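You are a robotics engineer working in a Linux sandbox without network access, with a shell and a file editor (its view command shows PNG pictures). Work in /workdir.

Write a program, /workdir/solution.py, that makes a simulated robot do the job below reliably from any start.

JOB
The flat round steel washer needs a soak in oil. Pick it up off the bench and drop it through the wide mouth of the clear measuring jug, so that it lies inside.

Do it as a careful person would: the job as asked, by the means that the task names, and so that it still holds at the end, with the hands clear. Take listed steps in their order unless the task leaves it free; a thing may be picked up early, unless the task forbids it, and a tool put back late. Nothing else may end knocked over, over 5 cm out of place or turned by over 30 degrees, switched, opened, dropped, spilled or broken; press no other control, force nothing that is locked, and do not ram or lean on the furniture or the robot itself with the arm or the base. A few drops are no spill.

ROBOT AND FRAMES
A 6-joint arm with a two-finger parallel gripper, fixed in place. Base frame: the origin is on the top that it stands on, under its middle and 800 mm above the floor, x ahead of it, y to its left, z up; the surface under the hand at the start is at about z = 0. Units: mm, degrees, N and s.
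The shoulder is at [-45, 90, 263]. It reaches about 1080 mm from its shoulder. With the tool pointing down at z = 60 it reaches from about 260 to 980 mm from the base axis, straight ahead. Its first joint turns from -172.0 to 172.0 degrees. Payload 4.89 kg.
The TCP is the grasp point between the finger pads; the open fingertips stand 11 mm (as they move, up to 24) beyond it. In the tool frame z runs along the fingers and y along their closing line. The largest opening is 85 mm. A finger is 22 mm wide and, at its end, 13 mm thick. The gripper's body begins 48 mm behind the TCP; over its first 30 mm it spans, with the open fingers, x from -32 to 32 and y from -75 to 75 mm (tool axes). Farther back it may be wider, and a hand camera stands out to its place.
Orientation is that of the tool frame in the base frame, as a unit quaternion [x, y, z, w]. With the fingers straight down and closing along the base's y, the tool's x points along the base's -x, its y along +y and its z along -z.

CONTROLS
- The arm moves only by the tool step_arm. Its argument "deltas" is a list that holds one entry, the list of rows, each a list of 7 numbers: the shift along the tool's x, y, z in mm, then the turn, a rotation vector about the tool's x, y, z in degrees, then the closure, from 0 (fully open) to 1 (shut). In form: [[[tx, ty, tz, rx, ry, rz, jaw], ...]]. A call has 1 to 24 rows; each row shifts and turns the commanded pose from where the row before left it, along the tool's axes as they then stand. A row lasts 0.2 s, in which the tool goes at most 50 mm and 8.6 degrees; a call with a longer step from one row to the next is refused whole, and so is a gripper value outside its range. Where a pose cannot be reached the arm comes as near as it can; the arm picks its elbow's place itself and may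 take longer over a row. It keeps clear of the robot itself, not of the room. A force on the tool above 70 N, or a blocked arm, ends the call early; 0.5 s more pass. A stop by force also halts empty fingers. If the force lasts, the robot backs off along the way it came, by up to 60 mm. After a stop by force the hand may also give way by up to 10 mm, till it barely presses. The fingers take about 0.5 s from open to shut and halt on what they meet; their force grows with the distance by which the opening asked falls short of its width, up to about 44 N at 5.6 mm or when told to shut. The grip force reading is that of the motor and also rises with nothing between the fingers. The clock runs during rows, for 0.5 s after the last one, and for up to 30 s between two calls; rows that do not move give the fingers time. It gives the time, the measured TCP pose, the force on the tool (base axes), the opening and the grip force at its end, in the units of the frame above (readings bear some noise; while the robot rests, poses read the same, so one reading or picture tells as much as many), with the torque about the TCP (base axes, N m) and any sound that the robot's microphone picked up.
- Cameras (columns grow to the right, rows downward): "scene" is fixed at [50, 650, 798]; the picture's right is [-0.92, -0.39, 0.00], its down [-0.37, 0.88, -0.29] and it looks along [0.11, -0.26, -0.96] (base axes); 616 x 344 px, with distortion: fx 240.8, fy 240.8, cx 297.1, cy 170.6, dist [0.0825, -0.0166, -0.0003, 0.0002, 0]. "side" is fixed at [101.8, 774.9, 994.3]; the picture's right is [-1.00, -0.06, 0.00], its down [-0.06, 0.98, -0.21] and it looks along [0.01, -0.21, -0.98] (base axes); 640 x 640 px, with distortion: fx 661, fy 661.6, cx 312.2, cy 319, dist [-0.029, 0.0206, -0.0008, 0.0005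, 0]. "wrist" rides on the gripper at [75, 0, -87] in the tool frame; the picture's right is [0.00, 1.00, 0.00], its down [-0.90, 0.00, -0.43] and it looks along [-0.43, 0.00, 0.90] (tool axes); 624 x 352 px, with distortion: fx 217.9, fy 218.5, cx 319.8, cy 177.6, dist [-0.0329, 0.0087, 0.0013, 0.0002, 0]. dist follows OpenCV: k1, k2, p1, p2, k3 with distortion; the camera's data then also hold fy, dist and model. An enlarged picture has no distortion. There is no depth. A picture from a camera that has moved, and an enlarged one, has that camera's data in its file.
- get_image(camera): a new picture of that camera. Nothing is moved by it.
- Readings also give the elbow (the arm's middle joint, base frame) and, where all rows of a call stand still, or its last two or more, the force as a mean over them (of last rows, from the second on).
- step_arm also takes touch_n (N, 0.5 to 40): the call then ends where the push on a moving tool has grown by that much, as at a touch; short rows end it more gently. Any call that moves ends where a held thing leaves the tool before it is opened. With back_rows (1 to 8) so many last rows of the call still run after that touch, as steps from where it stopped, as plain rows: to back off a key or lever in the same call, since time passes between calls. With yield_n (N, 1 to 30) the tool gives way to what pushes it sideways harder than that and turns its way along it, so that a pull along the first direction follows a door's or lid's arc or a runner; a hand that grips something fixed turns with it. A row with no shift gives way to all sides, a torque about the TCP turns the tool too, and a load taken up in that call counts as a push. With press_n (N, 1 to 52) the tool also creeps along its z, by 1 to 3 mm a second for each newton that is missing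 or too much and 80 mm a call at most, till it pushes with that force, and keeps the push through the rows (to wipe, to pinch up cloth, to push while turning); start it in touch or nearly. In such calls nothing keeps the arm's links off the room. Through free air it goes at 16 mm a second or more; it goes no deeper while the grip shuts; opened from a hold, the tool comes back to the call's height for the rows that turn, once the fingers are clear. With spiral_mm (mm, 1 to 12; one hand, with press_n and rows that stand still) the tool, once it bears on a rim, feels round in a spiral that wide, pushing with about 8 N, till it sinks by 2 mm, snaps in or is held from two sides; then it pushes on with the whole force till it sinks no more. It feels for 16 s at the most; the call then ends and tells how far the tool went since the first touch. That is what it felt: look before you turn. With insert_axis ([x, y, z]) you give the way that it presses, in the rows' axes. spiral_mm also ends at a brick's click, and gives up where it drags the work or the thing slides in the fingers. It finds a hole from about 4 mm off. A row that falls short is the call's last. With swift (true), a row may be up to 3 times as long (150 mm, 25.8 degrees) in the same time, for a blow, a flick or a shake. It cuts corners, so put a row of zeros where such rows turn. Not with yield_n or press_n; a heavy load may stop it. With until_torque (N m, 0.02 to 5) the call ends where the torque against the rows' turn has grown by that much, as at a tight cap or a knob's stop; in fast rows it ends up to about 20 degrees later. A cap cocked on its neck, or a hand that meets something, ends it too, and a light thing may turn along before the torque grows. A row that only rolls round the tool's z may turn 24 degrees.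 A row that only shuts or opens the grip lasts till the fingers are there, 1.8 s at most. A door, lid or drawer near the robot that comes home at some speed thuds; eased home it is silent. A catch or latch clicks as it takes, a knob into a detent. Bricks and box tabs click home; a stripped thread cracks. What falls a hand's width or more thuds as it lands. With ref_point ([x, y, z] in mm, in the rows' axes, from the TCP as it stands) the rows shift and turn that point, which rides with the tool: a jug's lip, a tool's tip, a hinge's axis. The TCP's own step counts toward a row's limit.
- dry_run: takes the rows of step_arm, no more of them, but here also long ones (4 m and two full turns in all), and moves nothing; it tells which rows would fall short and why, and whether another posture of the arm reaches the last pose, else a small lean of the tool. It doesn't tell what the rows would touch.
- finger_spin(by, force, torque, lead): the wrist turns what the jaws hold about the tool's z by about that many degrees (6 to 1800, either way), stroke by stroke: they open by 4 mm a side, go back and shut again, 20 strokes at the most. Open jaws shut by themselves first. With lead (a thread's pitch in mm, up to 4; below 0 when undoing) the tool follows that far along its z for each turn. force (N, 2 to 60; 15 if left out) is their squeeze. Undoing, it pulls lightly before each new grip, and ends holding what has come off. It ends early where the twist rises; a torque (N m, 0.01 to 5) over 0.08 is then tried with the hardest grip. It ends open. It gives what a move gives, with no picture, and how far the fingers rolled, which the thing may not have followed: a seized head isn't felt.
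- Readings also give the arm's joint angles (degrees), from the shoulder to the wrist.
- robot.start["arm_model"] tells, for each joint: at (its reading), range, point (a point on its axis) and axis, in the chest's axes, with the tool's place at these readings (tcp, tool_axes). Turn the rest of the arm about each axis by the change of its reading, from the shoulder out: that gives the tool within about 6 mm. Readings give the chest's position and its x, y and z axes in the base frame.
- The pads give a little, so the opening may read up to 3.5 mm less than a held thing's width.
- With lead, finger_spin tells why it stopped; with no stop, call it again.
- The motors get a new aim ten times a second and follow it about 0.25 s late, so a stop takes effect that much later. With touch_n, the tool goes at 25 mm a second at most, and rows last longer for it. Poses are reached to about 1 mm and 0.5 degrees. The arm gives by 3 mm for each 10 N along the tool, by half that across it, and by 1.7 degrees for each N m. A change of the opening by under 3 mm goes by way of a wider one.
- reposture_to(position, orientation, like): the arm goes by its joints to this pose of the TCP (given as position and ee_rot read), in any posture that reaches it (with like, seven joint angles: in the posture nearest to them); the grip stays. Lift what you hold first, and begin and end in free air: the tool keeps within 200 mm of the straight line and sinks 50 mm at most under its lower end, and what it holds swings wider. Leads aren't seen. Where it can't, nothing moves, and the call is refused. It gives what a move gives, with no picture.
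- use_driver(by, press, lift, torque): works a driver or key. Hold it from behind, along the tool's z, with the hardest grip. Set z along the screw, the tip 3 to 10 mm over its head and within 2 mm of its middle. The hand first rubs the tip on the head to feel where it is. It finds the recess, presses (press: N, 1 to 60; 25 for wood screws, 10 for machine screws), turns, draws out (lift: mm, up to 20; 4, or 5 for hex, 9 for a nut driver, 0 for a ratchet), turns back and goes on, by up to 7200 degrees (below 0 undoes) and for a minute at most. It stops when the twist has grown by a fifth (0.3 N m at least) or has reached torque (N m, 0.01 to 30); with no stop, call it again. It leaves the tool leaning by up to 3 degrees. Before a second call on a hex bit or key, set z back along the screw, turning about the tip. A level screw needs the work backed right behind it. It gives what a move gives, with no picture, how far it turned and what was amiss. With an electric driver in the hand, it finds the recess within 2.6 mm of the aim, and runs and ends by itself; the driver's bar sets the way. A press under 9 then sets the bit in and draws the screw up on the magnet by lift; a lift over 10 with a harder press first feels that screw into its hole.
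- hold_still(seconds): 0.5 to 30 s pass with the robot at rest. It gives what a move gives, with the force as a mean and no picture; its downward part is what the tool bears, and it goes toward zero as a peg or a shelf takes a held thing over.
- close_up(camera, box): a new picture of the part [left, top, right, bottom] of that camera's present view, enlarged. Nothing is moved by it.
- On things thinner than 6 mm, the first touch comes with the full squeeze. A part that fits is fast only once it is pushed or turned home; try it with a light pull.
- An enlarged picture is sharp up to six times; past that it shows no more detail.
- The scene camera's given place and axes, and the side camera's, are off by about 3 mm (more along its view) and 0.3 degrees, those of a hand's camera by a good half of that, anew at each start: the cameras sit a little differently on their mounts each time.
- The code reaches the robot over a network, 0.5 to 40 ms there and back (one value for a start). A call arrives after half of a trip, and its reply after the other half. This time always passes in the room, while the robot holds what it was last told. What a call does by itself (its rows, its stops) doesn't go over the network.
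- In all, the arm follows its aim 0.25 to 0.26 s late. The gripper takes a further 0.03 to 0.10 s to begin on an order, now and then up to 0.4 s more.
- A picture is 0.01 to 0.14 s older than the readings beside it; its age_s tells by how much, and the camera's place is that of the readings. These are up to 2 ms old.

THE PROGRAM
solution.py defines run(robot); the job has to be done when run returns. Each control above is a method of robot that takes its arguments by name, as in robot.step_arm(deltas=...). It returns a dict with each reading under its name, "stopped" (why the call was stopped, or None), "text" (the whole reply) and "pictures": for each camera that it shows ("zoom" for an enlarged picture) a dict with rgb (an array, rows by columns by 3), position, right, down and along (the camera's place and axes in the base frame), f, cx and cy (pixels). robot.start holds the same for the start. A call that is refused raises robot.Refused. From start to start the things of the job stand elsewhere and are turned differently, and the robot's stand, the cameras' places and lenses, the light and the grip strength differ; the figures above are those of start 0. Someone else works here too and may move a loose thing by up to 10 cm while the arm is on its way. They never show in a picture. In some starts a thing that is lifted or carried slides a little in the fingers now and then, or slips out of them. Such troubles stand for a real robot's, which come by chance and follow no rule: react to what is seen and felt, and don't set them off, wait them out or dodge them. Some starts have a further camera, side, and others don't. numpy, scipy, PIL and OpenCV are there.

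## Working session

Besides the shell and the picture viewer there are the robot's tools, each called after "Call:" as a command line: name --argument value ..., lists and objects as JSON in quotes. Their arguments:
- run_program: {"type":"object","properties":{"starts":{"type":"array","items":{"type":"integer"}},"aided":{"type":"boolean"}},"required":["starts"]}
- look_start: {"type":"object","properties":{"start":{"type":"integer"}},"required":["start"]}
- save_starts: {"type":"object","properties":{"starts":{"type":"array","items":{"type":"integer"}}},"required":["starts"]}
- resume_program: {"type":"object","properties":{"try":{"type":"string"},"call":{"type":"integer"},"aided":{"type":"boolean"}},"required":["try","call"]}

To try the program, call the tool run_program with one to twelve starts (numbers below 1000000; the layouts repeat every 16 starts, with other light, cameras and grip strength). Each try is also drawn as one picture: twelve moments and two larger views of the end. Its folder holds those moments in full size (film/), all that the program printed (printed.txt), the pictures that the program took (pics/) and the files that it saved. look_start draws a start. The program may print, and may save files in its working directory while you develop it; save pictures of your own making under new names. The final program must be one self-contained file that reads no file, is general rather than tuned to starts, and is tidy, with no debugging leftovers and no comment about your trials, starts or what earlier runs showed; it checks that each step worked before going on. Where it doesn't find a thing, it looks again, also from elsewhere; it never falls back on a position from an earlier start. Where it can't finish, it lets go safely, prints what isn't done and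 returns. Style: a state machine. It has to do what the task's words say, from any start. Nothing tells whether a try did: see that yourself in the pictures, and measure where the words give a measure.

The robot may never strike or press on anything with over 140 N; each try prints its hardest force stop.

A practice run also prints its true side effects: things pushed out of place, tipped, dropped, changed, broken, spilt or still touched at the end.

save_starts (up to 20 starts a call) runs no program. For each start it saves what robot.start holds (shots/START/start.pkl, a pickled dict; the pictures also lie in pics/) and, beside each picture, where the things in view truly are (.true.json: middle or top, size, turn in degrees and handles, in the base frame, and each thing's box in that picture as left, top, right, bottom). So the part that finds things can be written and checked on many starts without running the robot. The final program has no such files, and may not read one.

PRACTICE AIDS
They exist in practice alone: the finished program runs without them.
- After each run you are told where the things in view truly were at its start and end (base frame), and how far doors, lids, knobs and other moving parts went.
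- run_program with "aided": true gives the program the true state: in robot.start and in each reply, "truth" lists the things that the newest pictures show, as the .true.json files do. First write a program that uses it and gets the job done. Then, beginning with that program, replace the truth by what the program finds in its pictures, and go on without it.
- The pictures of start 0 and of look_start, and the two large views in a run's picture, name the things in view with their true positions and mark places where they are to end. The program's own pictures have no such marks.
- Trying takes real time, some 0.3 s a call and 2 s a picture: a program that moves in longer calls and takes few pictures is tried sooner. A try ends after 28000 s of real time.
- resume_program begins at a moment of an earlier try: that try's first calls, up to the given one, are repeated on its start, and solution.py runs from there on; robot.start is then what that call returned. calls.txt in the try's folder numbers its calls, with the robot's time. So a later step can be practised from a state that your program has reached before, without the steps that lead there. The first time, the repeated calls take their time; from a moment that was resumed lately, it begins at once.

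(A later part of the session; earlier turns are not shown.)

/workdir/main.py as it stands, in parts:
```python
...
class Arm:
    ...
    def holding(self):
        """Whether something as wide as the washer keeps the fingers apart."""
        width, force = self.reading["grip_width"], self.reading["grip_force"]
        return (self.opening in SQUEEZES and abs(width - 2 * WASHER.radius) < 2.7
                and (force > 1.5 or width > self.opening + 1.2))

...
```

```bash
cd /workdir; python3 brief.py 'runs/060_*'
```

```text
== runs/060_start144
searcht0 J[206,815] W[-4,626] 
 G [-4,627,24,80,-0,-0] end [65,766] grasp w20.5 f0.1 W[51,700] 
 G [52,703,24,75,-0,-0] end [71,760] grasp w23.9 f5.7 carry>dro drop>vie(thud) W[205,814]>finish
== runs/060_start145
searcht0 J[123,799] W[-21,745] 
 G [-21,747,24,91,0,-0] end [-21,775] grasp w23.7 f6.0 carry>dro STOP[93,795,186][0,0,1] the held thinthud drop>rec W[90,796]>finish
== runs/060_start146
searcht0 J[701,296] W[348,404] 
 G [349,404,24,-20,-0,0] end [598,396] grasp w19.8 f0.0 W[291,333] 
 G [293,330,24,-51,-0,0] end [591,396] grasp w23.4 f5.7 carry>dro drop>vie(thud) W[704,300]>finish
== runs/060_start147
searcht0 J[275,753] W[51,449] 
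 G [52,448,24,-26,-0,0] end [151,679] reach>view_w W[0,446] 
 G [0,448,24,99,0,-0] end [150,676] grasp w24.2 f6.8 carry>dro drop>vie(thud) W[271,754]>finish
== runs/060_start148
searcht0 J[720,488] W[360,487] 
 G [359,488,24,113,0,-0] end [580,497] reach>view_w W[313,460] 
 G [314,459,24,-44,-0,0] end [573,480] grasp w23.5 f7.2 STOP[396,511,60][-0,0,0] the held thin carry>rec W[382,497] 
 G [381,499,24,112,0,-0] end [572,508] grasp w23.5 f6.7 carry>rec W[384,498] 
 G [384,500,24,112,0,-0] end [574,508] grasp w23.6 f5.3 carry>dro STOP[719,494,143][-0,-0,-1] the held thinthud drop>vie W[725,491]>finish
== runs/060_start149
searcht0 J[744,523] W[367,522] 
 G [368,521,24,-45,-0,0] end [597,502] grasp w23.9 f5.9 carry>dro drop>vie(thud) W[743,527]>finish
== runs/060_start150
searcht0 J[311,809] W[31,851] 
 G [32,853,24,87,-0,-0] end [161,809] grasp w23.9 f6.4 carry>dro drop>vie(thud) W[311,808]>finish
== runs/060_start151
searcht0 J[163,794] W[-12,719] 
 G [-12,720,24,91,0,-0] end [57,699] grasp w23.7 f5.3 carry>dro drop>vie(thud) W[164,797]>finish
== runs/060_start152
searcht0 J[215,706] W[146,860] 
 G [147,862,24,60,-0,-0] end [116,816] reach>view_w W[237,833] 
 G [238,833,24,4,-0,-0] end [115,816] grasp w23.5 f6.5 carry>dro drop>vie(thud) W[215,710]>finish
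== runs/060_start153
searcht0 J[281,668] W[82,662] 
 G [83,663,24,52,-0,-0] end [172,762] grasp w20.0 f0.0 W[143,657] 
 G [144,657,26,17,-28,-9] end [173,767] grasp w21.6 f1.4 W[141,655] 
 G [145,656,26,17,-15,-4] end [171,765] grasp w23.8 f6.1 pull>vie W[102,684] 
 G [101,683,24,21,-0,-0] end [162,758] grasp w24.0 f4.4 carry>dro drop>vie(thud) W[284,668]>finish
== runs/060_start154
searcht0 J[158,905] W[2,431] 
 G [4,430,24,-20,-0,0] end [92,771] grasp w23.8 f5.0 STOP[1,429,58][-0,0,-0] the held thin carry>rec W[2,430] 
 G [1,431,24,119,0,-0] end [102,770] grasp w23.9 f11.2 STOP[0,432,26][0,-0,-0] the held thin carry>rec W[3,430] 
 G [4,430,24,-30,-0,0] end [93,770] grasp w22.1 f1.8 W[4,432] 
 G [7,431,24,-20,-0,0] end [94,772] grasp w23.9 f4.7 STOP[6,428,58][-0,-0,0] the held thin carry>rec W[3,429] 
 G [6,428,24,-20,-0,0] end [103,769] grasp w24.2 f5.4 carry>dro drop>vie(thud) W[153,908]>finish
== runs/060_start156
searcht0 J[693,377] W[226,318] 
 G [227,317,24,-45,-0,0] end [566,458] grasp w23.8 f7.3 carry>dro drop>vie(thud) W[697,378]>finish
```

```bash
cd /workdir && sed -i 's/and (force > 1.5 or width > self.opening + 1.2))/and (force > 0.8 or width > self.opening + 1.2))/' main.py && cp main.py main_v10.py && cat noside.py && cat main.py devlog.py noside.py > solution.py
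```

```text
def run(robot):
    job = Job(robot); job.cameras = [c for c in job.cameras if c != 'side']
    job.run()
```

Call:
run_program --starts '[155,157,158,159,160,161,162,163,164,165,166,168]'

```text
start 155: the program ran to its end; ended at 410 s after 295 calls; force stops 0; side effects: none; picture: runs/061_start155/film.png
truly, at the start (base frame, mm): washer middle [104.0, 520.0, 1.0], turned 120.0 degrees; measuring jug middle [213.0, 784.0, 73.0], turned -57.0 degrees; lid thumb screw middle [204.0, 493.0, 69.0], turned -94.0 degrees; lid thumb screw middle [215.0, 655.0, 69.0], turned -94.0 degrees; module lid middle [265.0, 570.0, 70.0], turned -94.0 degrees; lid thumb screw middle [315.0, 485.0, 69.0], turned -94.0 degrees; lid thumb screw middle [327.0, 647.0, 69.0], turned -94.0 degrees; bolt middle [40.0, 490.0, 9.0], turned -90.0 degrees; electronic module middle [253.0, 571.0, 30.0], turned -94.0 degrees
truly, at the end (base frame, mm): washer middle [170.0, 532.0, 1.0], turned 127.0 degrees; measuring jug middle [213.0, 784.0, 73.0], turned -57.0 degrees; lid thumb screw middle [211.0, 499.0, 69.0], turned -95.0 degrees; module lid middle [273.0, 575.0, 70.0], turned -95.0 degrees; lid thumb screw middle [224.0, 661.0, 69.0], turned -95.0 degrees; lid thumb screw middle [322.0, 490.0, 69.0], turned -95.0 degrees; electronic module middle [261.0, 576.0, 30.0], turned -95.0 degrees; lid thumb screw middle [336.0, 652.0, 69.0], turned -95.0 degrees; bolt middle [40.0, 490.0, 9.0], turned -90.0 degrees; contact pins middle [310.0, 280.0, 16.0], slid to -0.0 (shut 0.0, open 2.0); ink pad middle [510.0, 485.0, 8.0], turned -90.0 degrees; red nest clamp middle [310.0, 121.0, 222.0], turned to 95.0 degrees (shut -2.0, open 95.0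)
truly, parts that move: contact pins slides from 0 (shut) to 2 (open) mm: -0 at the start, -0 to -0 on the way, -0 at the end; red nest clamp turns from -2 (shut) to 95 (open) degrees: 95 at the start, 95 to 95 on the way, 95 at the end
Not done: the washer is not known to be in the jug (too many tries).

start 157: the program ran to its end; ended at 315 s after 252 calls; force stops 0; side effects: none; picture: runs/061_start157/film.png
truly, at the start (base frame, mm): washer middle [131.0, 721.0, 1.0], turned -1.0 degrees; measuring jug middle [179.0, 880.0, 73.0], turned 126.0 degrees; lid thumb screw middle [315.0, 435.0, 69.0], turned -94.0 degrees; red nest clamp middle [310.0, 71.0, 222.0], turned to 95.0 degrees (shut -2.0, open 95.0); module lid middle [265.0, 520.0, 70.0], turned -94.0 degrees; lid thumb screw middle [204.0, 443.0, 69.0], turned -94.0 degrees; lid thumb screw middle [327.0, 597.0, 69.0], turned -94.0 degrees; ink pad middle [510.0, 435.0, 8.0], turned -90.0 degrees
truly, at the end (base frame, mm): washer middle [187.0, 868.0, 5.0], turned 34.0 degrees; measuring jug middle [179.0, 880.0, 73.0], turned 126.0 degrees; lid thumb screw middle [215.0, 605.0, 69.0], turned -94.0 degrees; lid thumb screw middle [466.0, 846.0, 69.0], turned -66.0 degrees; lid thumb screw middle [327.0, 597.0, 69.0], turned -94.0 degrees; module lid middle [265.0, 520.0, 70.0], turned -94.0 degrees; module lid middle [550.0, 795.0, 70.0], turned -66.0 degrees; lid thumb screw middle [568.0, 892.0, 69.0], turned -66.0 degrees; lid thumb screw middle [532.0, 698.0, 69.0], turned -66.0 degrees
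truly, parts that move: red nest clamp turns from -2 (shut) to 95 (open) degrees: 95 at the start, 95 to 95 on the way, 95 at the end; left bench drawer slides from 0 (shut) to 360 (open) mm: 0 at the start, 0 to 0 on the way, 0 at the end
Done: the washer lies in the jug.

start 158: the program ran to its end; ended at 74 s after 55 calls; force stops 0; side effects: none; picture: runs/061_start158/film.png
truly, at the start (base frame, mm): washer middle [17.0, 536.0, 1.0], turned -84.0 degrees; measuring jug middle [151.0, 895.0, 73.0], turned -134.0 degrees; lid thumb screw middle [265.0, 435.0, 69.0], turned -94.0 degrees; module lid middle [215.0, 520.0, 70.0], turned -94.0 degrees; lid thumb screw middle [277.0, 597.0, 69.0], turned -94.0 degrees; lid thumb screw middle [154.0, 443.0, 69.0], turned -94.0 degrees; lid thumb screw middle [165.0, 605.0, 69.0], turned -94.0 degrees; electronic module middle [203.0, 521.0, 30.0], turned -94.0 degrees; ink pad middle [460.0, 435.0, 8.0], turned -90.0 degrees; lid thumb screw middle [482.0, 698.0, 69.0], turned -66.0 degrees
truly, at the end (base frame, mm): washer middle [163.0, 910.0, 5.0], turned -78.0 degrees; measuring jug middle [151.0, 895.0, 73.0], turned -134.0 degrees; lid thumb screw middle [416.0, 846.0, 69.0], turned -66.0 degrees; lid thumb screw middle [165.0, 605.0, 69.0], turned -94.0 degrees; lid thumb screw middle [277.0, 597.0, 69.0], turned -94.0 degrees; lid thumb screw middle [518.0, 892.0, 69.0], turned -66.0 degrees; module lid middle [500.0, 795.0, 70.0], turned -66.0 degrees; lid thumb screw middle [482.0, 698.0, 69.0], turned -66.0 degrees; electronic module middle [489.0, 790.0, 30.0], turned -66.0 degrees
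truly, parts that move: left bench drawer slides from 0 (shut) to 360 (open) mm: 0 at the start, 0 to 0 on the way, 0 at the end
Done: the washer lies in the jug.

start 159: the program ran to its end; ended at 70 s after 45 calls; force stops 0; side effects: none; picture: runs/061_start159/film.png
truly, at the start (base frame, mm): washer middle [409.0, 503.0, 1.0], turned -33.0 degrees; measuring jug middle [809.0, 376.0, 73.0], turned -167.0 degrees; lid thumb screw middle [422.0, 134.0, 69.0], turned -139.0 degrees; lid thumb screw middle [544.0, 240.0, 69.0], turned -139.0 degrees; module lid middle [520.0, 145.0, 70.0], turned -139.0 degrees; lid thumb screw middle [495.0, 50.0, 69.0], turned -139.0 degrees; lid thumb screw middle [618.0, 156.0, 69.0], turned -139.0 degrees; electronic module middle [512.0, 154.0, 30.0], turned -139.0 degrees; bolt middle [435.0, 378.0, 9.0], turned -135.0 degrees
truly, at the end (base frame, mm): washer middle [826.0, 382.0, 5.0], turned -37.0 degrees; measuring jug middle [809.0, 376.0, 73.0], turned -167.0 degrees; lid thumb screw middle [892.0, 234.0, 69.0], turned -111.0 degrees; lid thumb screw middle [997.0, 193.0, 69.0], turned -111.0 degrees; module lid middle [916.0, 138.0, 70.0], turned -111.0 degrees; lid thumb screw middle [834.0, 82.0, 69.0], turned -111.0 degrees; electronic module middle [905.0, 142.0, 30.0], turned -111.0 degrees; lid thumb screw middle [618.0, 156.0, 69.0], turned -139.0 degrees; lid thumb screw middle [544.0, 240.0, 69.0], turned -139.0 degrees; lid thumb screw middle [939.0, 42.0, 69.0], turned -111.0 degrees; module lid middle [520.0, 145.0, 70.0], turned -139.0 degrees
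truly, parts that move: left bench drawer slides from 0 (shut) to 360 (open) mm: 0 at the start, 0 to 0 on the way, 0 at the end
Done: the washer lies in the jug.

start 160: the program ran to its end; ended at 63 s after 52 calls; force stops 0; side effects: none; picture: runs/061_start160/film.png
truly, at the start (base frame, mm): washer middle [-4.0, 626.0, 1.0], turned 160.0 degrees; measuring jug middle [220.0, 818.0, 73.0], turned 12.0 degrees
truly, at the end (base frame, mm): washer middle [207.0, 814.0, 5.0], turned 156.0 degrees; measuring jug middle [220.0, 818.0, 73.0], turned 12.0 degrees; lid thumb screw middle [215.0, 655.0, 69.0], turned -94.0 degrees; lid thumb screw middle [327.0, 647.0, 69.0], turned -94.0 degrees; module lid middle [265.0, 570.0, 70.0], turned -94.0 degrees; lid thumb screw middle [466.0, 896.0, 69.0], turned -66.0 degrees; electronic module middle [253.0, 571.0, 30.0], turned -94.0 degrees; lid thumb screw middle [204.0, 493.0, 69.0], turned -94.0 degrees; lid thumb screw middle [532.0, 748.0, 69.0], turned -66.0 degrees; module lid middle [550.0, 845.0, 70.0], turned -66.0 degrees; bolt middle [75.0, 550.0, 9.0], turned -90.0 degrees; lid thumb screw middle [315.0, 485.0, 69.0], turned -94.0 degrees; electronic module middle [539.0, 840.0, 30.0], turned -66.0 degrees; lid thumb screw middle [568.0, 942.0, 69.0], turned -66.0 degrees
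truly, parts that move: left bench drawer slides from 0 (shut) to 360 (open) mm: 0 at the start, 0 to 0 on the way, 0 at the end
Done: the washer lies in the jug.

start 161: the program ran to its end; ended at 54 s after 45 calls; force stops 0; side effects: none; picture: runs/061_start161/film.png
truly, at the start (base frame, mm): washer middle [-20.0, 744.0, 1.0], turned 11.0 degrees; measuring jug middle [118.0, 785.0, 73.0], turned -114.0 degrees
truly, at the end (base frame, mm): washer middle [123.0, 796.0, 5.0], turned 14.0 degrees; measuring jug middle [118.0, 785.0, 73.0], turned -114.0 degrees; lid thumb screw middle [165.0, 555.0, 69.0], turned -94.0 degrees; lid thumb screw middle [416.0, 796.0, 69.0], turned -66.0 degrees; lid thumb screw middle [277.0, 547.0, 69.0], turned -94.0 degrees; bolt middle [-10.0, 571.0, 9.0], turned -90.0 degrees; module lid middle [215.0, 470.0, 70.0], turned -94.0 degrees; electronic module middle [203.0, 471.0, 30.0], turned -94.0 degrees; module lid middle [500.0, 745.0, 70.0], turned -66.0 degrees
truly, parts that move: left bench drawer slides from 0 (shut) to 360 (open) mm: 0 at the start, 0 to 0 on the way, 0 at the end
Done: the washer lies in the jug.

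start 162: the program ran to its end; ended at 96 s after 66 calls; force stops 0; side effects: none; picture: runs/061_start162/film.png
truly, at the start (base frame, mm): washer middle [345.0, 405.0, 1.0], turned 115.0 degrees; measuring jug middle [700.0, 312.0, 73.0], turned 80.0 degrees; lid thumb screw middle [422.0, 134.0, 69.0], turned -139.0 degrees; lid thumb screw middle [544.0, 240.0, 69.0], turned -139.0 degrees; module lid middle [520.0, 145.0, 70.0], turned -139.0 degrees; bolt middle [264.0, 373.0, 9.0], turned -135.0 degrees; lid thumb screw middle [495.0, 50.0, 69.0], turned -139.0 degrees; electronic module middle [512.0, 154.0, 30.0], turned -139.0 degrees; lid thumb screw middle [618.0, 156.0, 69.0], turned -139.0 degrees
truly, at the end (base frame, mm): washer middle [698.0, 300.0, 5.0], turned 110.0 degrees; measuring jug middle [700.0, 312.0, 73.0], turned 80.0 degrees; lid thumb screw middle [618.0, 156.0, 69.0], turned -139.0 degrees; lid thumb screw middle [544.0, 240.0, 69.0], turned -139.0 degrees; lid thumb screw middle [892.0, 234.0, 69.0], turned -111.0 degrees; module lid middle [520.0, 145.0, 70.0], turned -139.0 degrees; lid thumb screw middle [834.0, 82.0, 69.0], turned -111.0 degrees; module lid middle [916.0, 138.0, 70.0], turned -111.0 degrees; electronic module middle [512.0, 154.0, 30.0], turned -139.0 degrees; electronic module middle [904.0, 142.0, 30.0], turned -111.0 degrees; lid thumb screw middle [495.0, 50.0, 69.0], turned -139.0 degrees; lid thumb screw middle [422.0, 134.0, 69.0], turned -139.0 degrees; lid thumb screw middle [939.0, 42.0, 69.0], turned -111.0 degrees
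truly, parts that move: left bench drawer slides from 0 (shut) to 360 (open) mm: 0 at the start, 0 to 0 on the way, 0 at the end
Done: the washer lies in the jug.

start 163: the program ran to its end; ended at 123 s after 91 calls; force stops 0; side effects: none; picture: runs/061_start163/film.png
truly, at the start (base frame, mm): washer middle [56.0, 450.0, 1.0], turned 45.0 degrees; measuring jug middle [265.0, 754.0, 73.0], turned 171.0 degrees; red nest clamp middle [310.0, 71.0, 222.0], turned to 95.0 degrees (shut -2.0, open 95.0); bench scale tare button middle [472.0, 188.0, 19.0], slid to -0.0 (shut 0.0, open 2.0); lid thumb screw middle [315.0, 435.0, 69.0], turned -94.0 degrees; bench scale middle [560.0, 250.0, 9.0], turned -90.0 degrees
truly, at the end (base frame, mm): washer middle [277.0, 755.0, 5.0], turned 46.0 degrees; measuring jug middle [265.0, 754.0, 73.0], turned 171.0 degrees; lid thumb screw middle [327.0, 597.0, 69.0], turned -94.0 degrees; lid thumb screw middle [215.0, 605.0, 69.0], turned -94.0 degrees; lid thumb screw middle [466.0, 846.0, 69.0], turned -66.0 degrees; module lid middle [265.0, 520.0, 70.0], turned -94.0 degrees; lid thumb screw middle [532.0, 698.0, 69.0], turned -66.0 degrees; module lid middle [550.0, 795.0, 70.0], turned -66.0 degrees; electronic module middle [253.0, 521.0, 30.0], turned -94.0 degrees; electronic module middle [539.0, 790.0, 30.0], turned -66.0 degrees; lid thumb screw middle [568.0, 892.0, 69.0], turned -66.0 degrees; lid thumb screw middle [315.0, 435.0, 69.0], turned -94.0 degrees; lid thumb screw middle [204.0, 443.0, 69.0], turned -94.0 degrees; lid thumb screw middle [634.0, 744.0, 69.0], turned -66.0 degrees
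truly, parts that move: red nest clamp turns from -2 (shut) to 95 (open) degrees: 95 at the start, 95 to 95 on the way, 95 at the end; bench scale tare button slides from 0 (shut) to 2 (open) mm: -0 at the start, -0 to -0 on the way, -0 at the end; left bench drawer slides from 0 (shut) to 360 (open) mm: 0 at the start, 0 to 0 on the way, 0 at the end
Done: the washer lies in the jug.

start 164: the program ran to its end; ended at 81 s after 58 calls; force stops 0; side effects: none; picture: runs/061_start164/film.png
truly, at the start (base frame, mm): washer middle [358.0, 488.0, 1.0], turned -147.0 degrees; measuring jug middle [712.0, 503.0, 73.0], turned 114.0 degrees; lid thumb screw middle [422.0, 205.0, 69.0], turned -139.0 degrees; module lid middle [520.0, 216.0, 70.0], turned -139.0 degrees; lid thumb screw middle [495.0, 120.0, 69.0], turned -139.0 degrees; lid thumb screw middle [544.0, 311.0, 69.0], turned -139.0 degrees; lid thumb screw middle [618.0, 227.0, 69.0], turned -139.0 degrees; electronic module middle [512.0, 225.0, 30.0], turned -139.0 degrees; bolt middle [414.0, 428.0, 9.0], turned -135.0 degrees
truly, at the end (base frame, mm): washer middle [717.0, 488.0, 5.0], turned -150.0 degrees; measuring jug middle [712.0, 503.0, 73.0], turned 114.0 degrees; lid thumb screw middle [544.0, 311.0, 69.0], turned -139.0 degrees; lid thumb screw middle [892.0, 304.0, 69.0], turned -111.0 degrees; lid thumb screw middle [618.0, 227.0, 69.0], turned -139.0 degrees; module lid middle [520.0, 216.0, 70.0], turned -139.0 degrees; module lid middle [916.0, 209.0, 70.0], turned -111.0 degrees; bolt middle [414.0, 428.0, 9.0], turned -135.0 degrees; lid thumb screw middle [834.0, 153.0, 69.0], turned -111.0 degrees; lid thumb screw middle [997.0, 264.0,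 69.0], turned -111.0 degrees; electronic module middle [905.0, 213.0, 30.0], turned -111.0 degrees; electronic module middle [512.0, 225.0, 30.0], turned -139.0 degrees
truly, parts that move: left bench drawer slides from 0 (shut) to 360 (open) mm: 0 at the start, 0 to 0 on the way, 0 at the end
Done: the washer lies in the jug.

start 165: the program ran to its end; ended at 67 s after 45 calls; force stops 0; side effects: none; picture: runs/061_start165/film.png
truly, at the start (base frame, mm): washer middle [370.0, 524.0, 1.0], turned 47.0 degrees; measuring jug middle [744.0, 539.0, 73.0], turned 89.0 degrees
truly, at the end (base frame, mm): washer middle [746.0, 525.0, 5.0], turned 48.0 degrees; measuring jug middle [744.0, 539.0, 73.0], turned 89.0 degrees; lid thumb screw middle [892.0, 304.0, 69.0], turned -111.0 degrees; lid thumb screw middle [544.0, 311.0, 69.0], turned -139.0 degrees; lid thumb screw middle [618.0, 227.0, 69.0], turned -139.0 degrees; module lid middle [916.0, 209.0, 70.0], turned -111.0 degrees; lid thumb screw middle [997.0, 264.0, 69.0], turned -111.0 degrees; lid thumb screw middle [834.0, 153.0, 69.0], turned -111.0 degrees; module lid middle [520.0, 216.0, 70.0], turned -139.0 degrees; electronic module middle [905.0, 213.0, 30.0], turned -111.0 degrees
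truly, parts that move: left bench drawer slides from 0 (shut) to 360 (open) mm: 0 at the start, 0 to 0 on the way, 0 at the end
Done: the washer lies in the jug.

start 166: the program ran to its end; ended at 100 s after 81 calls; force stops 0; side effects: none; picture: runs/061_start166/film.png
truly, at the start (base frame, mm): washer middle [30.0, 850.0, 1.0], turned 91.0 degrees; measuring jug middle [305.0, 821.0, 73.0], turned 107.0 degrees; bolt middle [40.0, 604.0, 9.0], turned -90.0 degrees; lid thumb screw middle [204.0, 493.0, 69.0], turned -94.0 degrees; lid thumb screw middle [215.0, 655.0, 69.0], turned -94.0 degrees; module lid middle [265.0, 570.0, 70.0], turned -94.0 degrees
truly, at the end (base frame, mm): washer middle [311.0, 807.0, 5.0], turned 96.0 degrees; measuring jug middle [305.0, 821.0, 73.0], turned 107.0 degrees; lid thumb screw middle [327.0, 647.0, 69.0], turned -94.0 degrees; lid thumb screw middle [466.0, 896.0, 69.0], turned -66.0 degrees; lid thumb screw middle [215.0, 655.0, 69.0], turned -94.0 degrees; lid thumb screw middle [532.0, 748.0, 69.0], turned -66.0 degrees; module lid middle [265.0, 570.0, 70.0], turned -94.0 degrees; module lid middle [550.0, 845.0, 70.0], turned -66.0 degrees; electronic module middle [539.0, 840.0, 30.0], turned -66.0 degrees; lid thumb screw middle [568.0, 942.0, 69.0], turned -66.0 degrees; electronic module middle [253.0, 571.0, 30.0], turned -94.0 degrees; lid thumb screw middle [315.0, 485.0, 69.0], turned -94.0 degrees; lid thumb screw middle [634.0, 794.0, 69.0], turned -66.0 degrees; lid thumb screw middle [204.0, 493.0, 69.0], turned -94.0 degrees; bolt middle [40.0, 604.0, 9.0], turned -90.0 degrees
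truly, parts that move: left bench drawer slides from 0 (shut) to 360 (open) mm: 0 at the start, 0 to 0 on the way, 0 at the end
Done: the washer lies in the jug.

start 168: the program ran to its end; ended at 51 s after 40 calls; force stops 0; side effects: none; picture: runs/061_start168/film.png
truly, at the start (base frame, mm): washer middle [149.0, 861.0, 1.0], turned 104.0 degrees; measuring jug middle [231.0, 707.0, 73.0], turned 9.0 degrees; lid thumb screw middle [215.0, 605.0, 69.0], turned -94.0 degrees; bolt middle [40.0, 600.0, 9.0], turned -90.0 degrees; lid thumb screw middle [204.0, 443.0, 69.0], turned -94.0 degrees; module lid middle [265.0, 520.0, 70.0], turned -94.0 degrees; electronic module middle [253.0, 521.0, 30.0], turned -94.0 degrees
truly, at the end (base frame, mm): washer middle [215.0, 707.0, 5.0], turned 105.0 degrees; measuring jug middle [231.0, 707.0, 73.0], turned 9.0 degrees; lid thumb screw middle [215.0, 605.0, 69.0], turned -94.0 degrees; lid thumb screw middle [327.0, 597.0, 69.0], turned -94.0 degrees; module lid middle [265.0, 520.0, 70.0], turned -94.0 degrees; electronic module middle [253.0, 521.0, 30.0], turned -94.0 degrees; lid thumb screw middle [204.0, 443.0, 69.0], turned -94.0 degrees; bolt middle [40.0, 600.0, 9.0], turned -90.0 degrees; lid thumb screw middle [466.0, 846.0, 69.0], turned -66.0 degrees; lid thumb screw middle [315.0, 435.0, 69.0], turned -94.0 degrees; lid thumb screw middle [532.0, 698.0, 69.0], turned -66.0 degrees; module lid middle [550.0, 795.0, 70.0], turned -66.0 degrees; electronic module middle [539.0, 790.0, 30.0], turned -66.0 degrees
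truly, parts that move: left bench drawer slides from 0 (shut) to 360 (open) mm: 0 at the start, 0 to 0 on the way, 0 at the end
Done: the washer lies in the jug.
```

```bash
cd /workdir; python3 brief.py 'runs/061_*'; grep -h cams runs/061*/log.txt | sort | uniq -c
```

```text
== runs/061_start155
searcht0 J[205,799] W[103,522] 
 G [105,522,24,-1,-0,0] end [73,742] reach>view_w W[169,534] 
 G [168,536,24,102,0,-0] end [69,744] STOP[168,535,103][0,-0,2] the force on reach>view_w W[169,534] 
 G [164,532,24,22,-0,-0] end [69,744] STOP[164,532,59][-0,0,1] the force on  reach>view_w W[169,534] 
 G [175,534,26,2,-16,-0] end [69,744] STOP[165,535,58][-0,0,0] the force on  reach>view_w W[169,534] 
 G [168,534,26,-7,-29,3] end [69,744] STOP[155,537,53][0,0,-0] the force on  reach>view_w W[169,534] 
 G [169,535,24,82,-0,-0] end [69,744] STOP[169,534,102][0,0,1] the force on reach>view_w W[169,534] 
 G [164,534,24,2,-0,-0] end [69,744] STOP[165,534,59][0,0,-0] the force on  reach>view_w W[169,534] 
 G [173,537,26,32,-13,-8] end [69,744] STOP[165,532,60][0,0,0] the force on  reach>view_w W[169,534] 
 G [168,534,26,32,-25,-16] end [69,744] STOP[155,525,54][-0,-0,1] the force on  reach>view_w W[169,534] 
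 G [170,535,24,42,-0,-0] end [69,744] STOP[170,535,101][-0,-0,1] the force on reach>view_w W[169,534] 
 G [165,531,24,42,-0,-0] end [69,744] STOP[164,531,71][-0,1,3] the force on  reach>view_w W[169,534] 
 G [173,532,26,-27,-14,7] end [69,744] STOP[166,536,61][-0,0,0] the force on  reach>view_w W[169,534] 
 G [168,534,26,12,-29,-6] end [69,744] STOP[162,531,43][-0,-0,0] the force on  reach>view_w W[169,534] 
 G [170,535,24,22,-0,-0] end [69,744] STOP[171,533,59][-0,1,1] the force on  reach>view_w W[169,534] 
 G [161,536,24,162,0,-0] end [69,744] STOP[161,536,58][-0,-0,0] the force on  reach>view_w W[169,534] 
 G [172,538,26,52,-9,-12] end [69,744] STOP[164,528,72][-0,0,1] the force on  reach>view_w W[169,534] 
 G [169,533,26,52,-18,-23] end [69,744] STOP[158,521,55][-1,-0,-0] the force on  reach>view_w W[169,534] 
 G [171,534,24,2,-0,-0] end [69,744] STOP[172,534,60][-1,0,0] the force on  reach>view_w W[169,534] 
 G [164,535,24,-17,-0,0] end [69,744] STOP[163,535,60][-0,-0,0] the force on  reach>view_w W[169,534] 
 G [172,530,26,-47,-10,11] end [69,744] STOP[165,538,61][0,0,1] the force on  reach>view_w W[169,534] 
 G [168,533,26,72,-9,-28] end [69,744] STOP[161,510,69][-0,-0,-0] the force on  reach>view_w W[169,534] 
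 G [170,534,24,-17,-0,0] end [69,744] STOP[170,534,59][0,-0,0] the force on  reach>view_w W[169,534] 
 G [163,539,24,142,0,-0] end [69,744] STOP[164,540,59][-0,-0,1] the force on  reach>view_w W[169,534] 
 G [171,529,26,-67,-6,14] end [69,744] STOP[166,541,69][0,-1,0] the force on  reach>view_w W[169,534] 
 G [171,529,26,-67,-6,14] end [69,744]
== runs/061_start157
searcht7 J[187,867] W[131,718] 
 G [130,719,24,99,0,-0] end [71,778] reach>view_w W[130,642] 
 G [131,643,24,68,-0,-0] end [130,732] grasp w24.0 f4.7 carry>rec W[131,641] 
 G [133,641,24,8,-0,-0] end [131,731] grasp w23.7 f6.0 STOP[133,644,58][0,-0,-0] the held thin carry>rec W[131,642] 
 G [132,643,24,48,-0,-0] end [91,752] grasp w22.9 f5.7 carry>dro STOP[150,823,184][0,-0,0] the held thinthud drop>rec W[119,774] 
 G [116,771,24,51,-0,-0] end [89,754] grasp w23.6 f5.5 STOP[88,754,145][-0,0,0] the held thin carry>rec W[93,755] 
 G [93,757,24,92,0,-0] end [73,775] grasp w23.5 f4.7 carry>dro STOP[92,788,185][-1,0,-0] the held thinthud drop>rec W[97,787] 
 G [97,789,24,92,0,-0] end [67,777] grasp w23.2 f5.2 STOP[99,790,59][0,1,-0] the held thin carry>rec W[99,787] 
 G [99,788,24,92,0,-0] end [69,777] grasp w23.2 f5.2 STOP[68,777,136][-0,0,-0] the held thin carry>rec W[68,773] 
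 G [68,774,24,104,0,-0] end [98,753] grasp w24.0 f4.8 STOP[70,777,58][1,0,-0] the held thin carry>rec W[70,773] 
 G [70,775,24,84,-0,-0] end [70,773] grasp w23.7 f5.1 carry>dro drop>vie(thud) W[187,867]>finish
== runs/061_start158
searcht9 J[161,906] W[16,533] 
 G [17,535,24,58,-0,-0] end [216,773] grasp w23.8 f10.7 carry>dro drop>vie(thud) W[162,910]>finish
== runs/061_start159
searcht0 J[825,381] W[408,504] 
 G [409,503,24,-49,-0,0] end [688,441] grasp w23.3 f4.1 carry>dro drop>vie(thud) W[826,384]>finish
== runs/061_start160
searcht7 J[206,816] W[-3,626] 
 G [-3,628,24,80,-0,-0] end [66,766] grasp w23.2 f7.9 carry>dro drop>vie(thud) W[207,816]>finish
== runs/061_start161
searcht0 J[123,800] W[-21,743] 
 G [-21,745,24,91,0,-0] end [-21,773] grasp w23.7 f9.5 carry>dro drop>vie(thud) W[121,797]>finish
== runs/061_start162
searcht0 J[697,297] W[343,405] 
 G [344,404,24,-40,-0,0] end [593,397] STOP[343,404,26][0,-0,0] the held thin grasp w22.1 f0.0 W[348,412] 
 G [350,410,24,-50,-0,0] end [598,407] grasp w23.1 f4.5 carry>dro drop>vie(thud) W[697,301]>finish
== runs/061_start163
searcht24 J[280,752] W[56,450] 
 G [57,449,24,-17,-0,0] end [156,680] grasp w21.6 f0.6 W[56,453] 
 G [60,452,24,-17,-0,0] end [156,673] grasp w24.2 f5.9 carry>dro drop>vie(thud) W[277,757]>finish
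== runs/061_start164
searcht0 J[715,491] W[354,489] 
 G [353,490,24,114,0,-0] end [574,499] reach>view_w W[415,536] 
 G [414,538,24,122,0,-0] end [565,481] grasp w24.2 f5.1 carry>dro drop>vie(thud) W[714,490]>finish
== runs/061_start165
searcht0 J[743,523] W[368,521] 
 G [369,519,24,-45,-0,0] end [598,501] grasp w24.0 f4.5 carry>dro drop>vie W[744,523]>finish
== runs/061_start166
searcht0 J[310,805] W[30,848] 
 G [30,849,24,107,0,-0] end [170,825] reach>view_w W[15,781] 
 G [15,782,24,88,-0,-0] end [165,841] grasp w23.8 f5.2 STOP[13,783,58][0,-0,0] the held thin carry>rec W[15,780] 
 G [15,782,24,88,-0,-0] end [165,840] grasp w24.1 f5.0 carry>dro drop>vie(thud) W[311,806]>finish
== runs/061_start168
searcht0 J[215,706] W[146,862] 
 G [147,863,24,60,-0,-0] end [116,816] grasp w23.5 f4.3 carry>dro drop>vie(thud) W[213,710]>finish
     12     cams ['scene', 'wrist', 'side']
```

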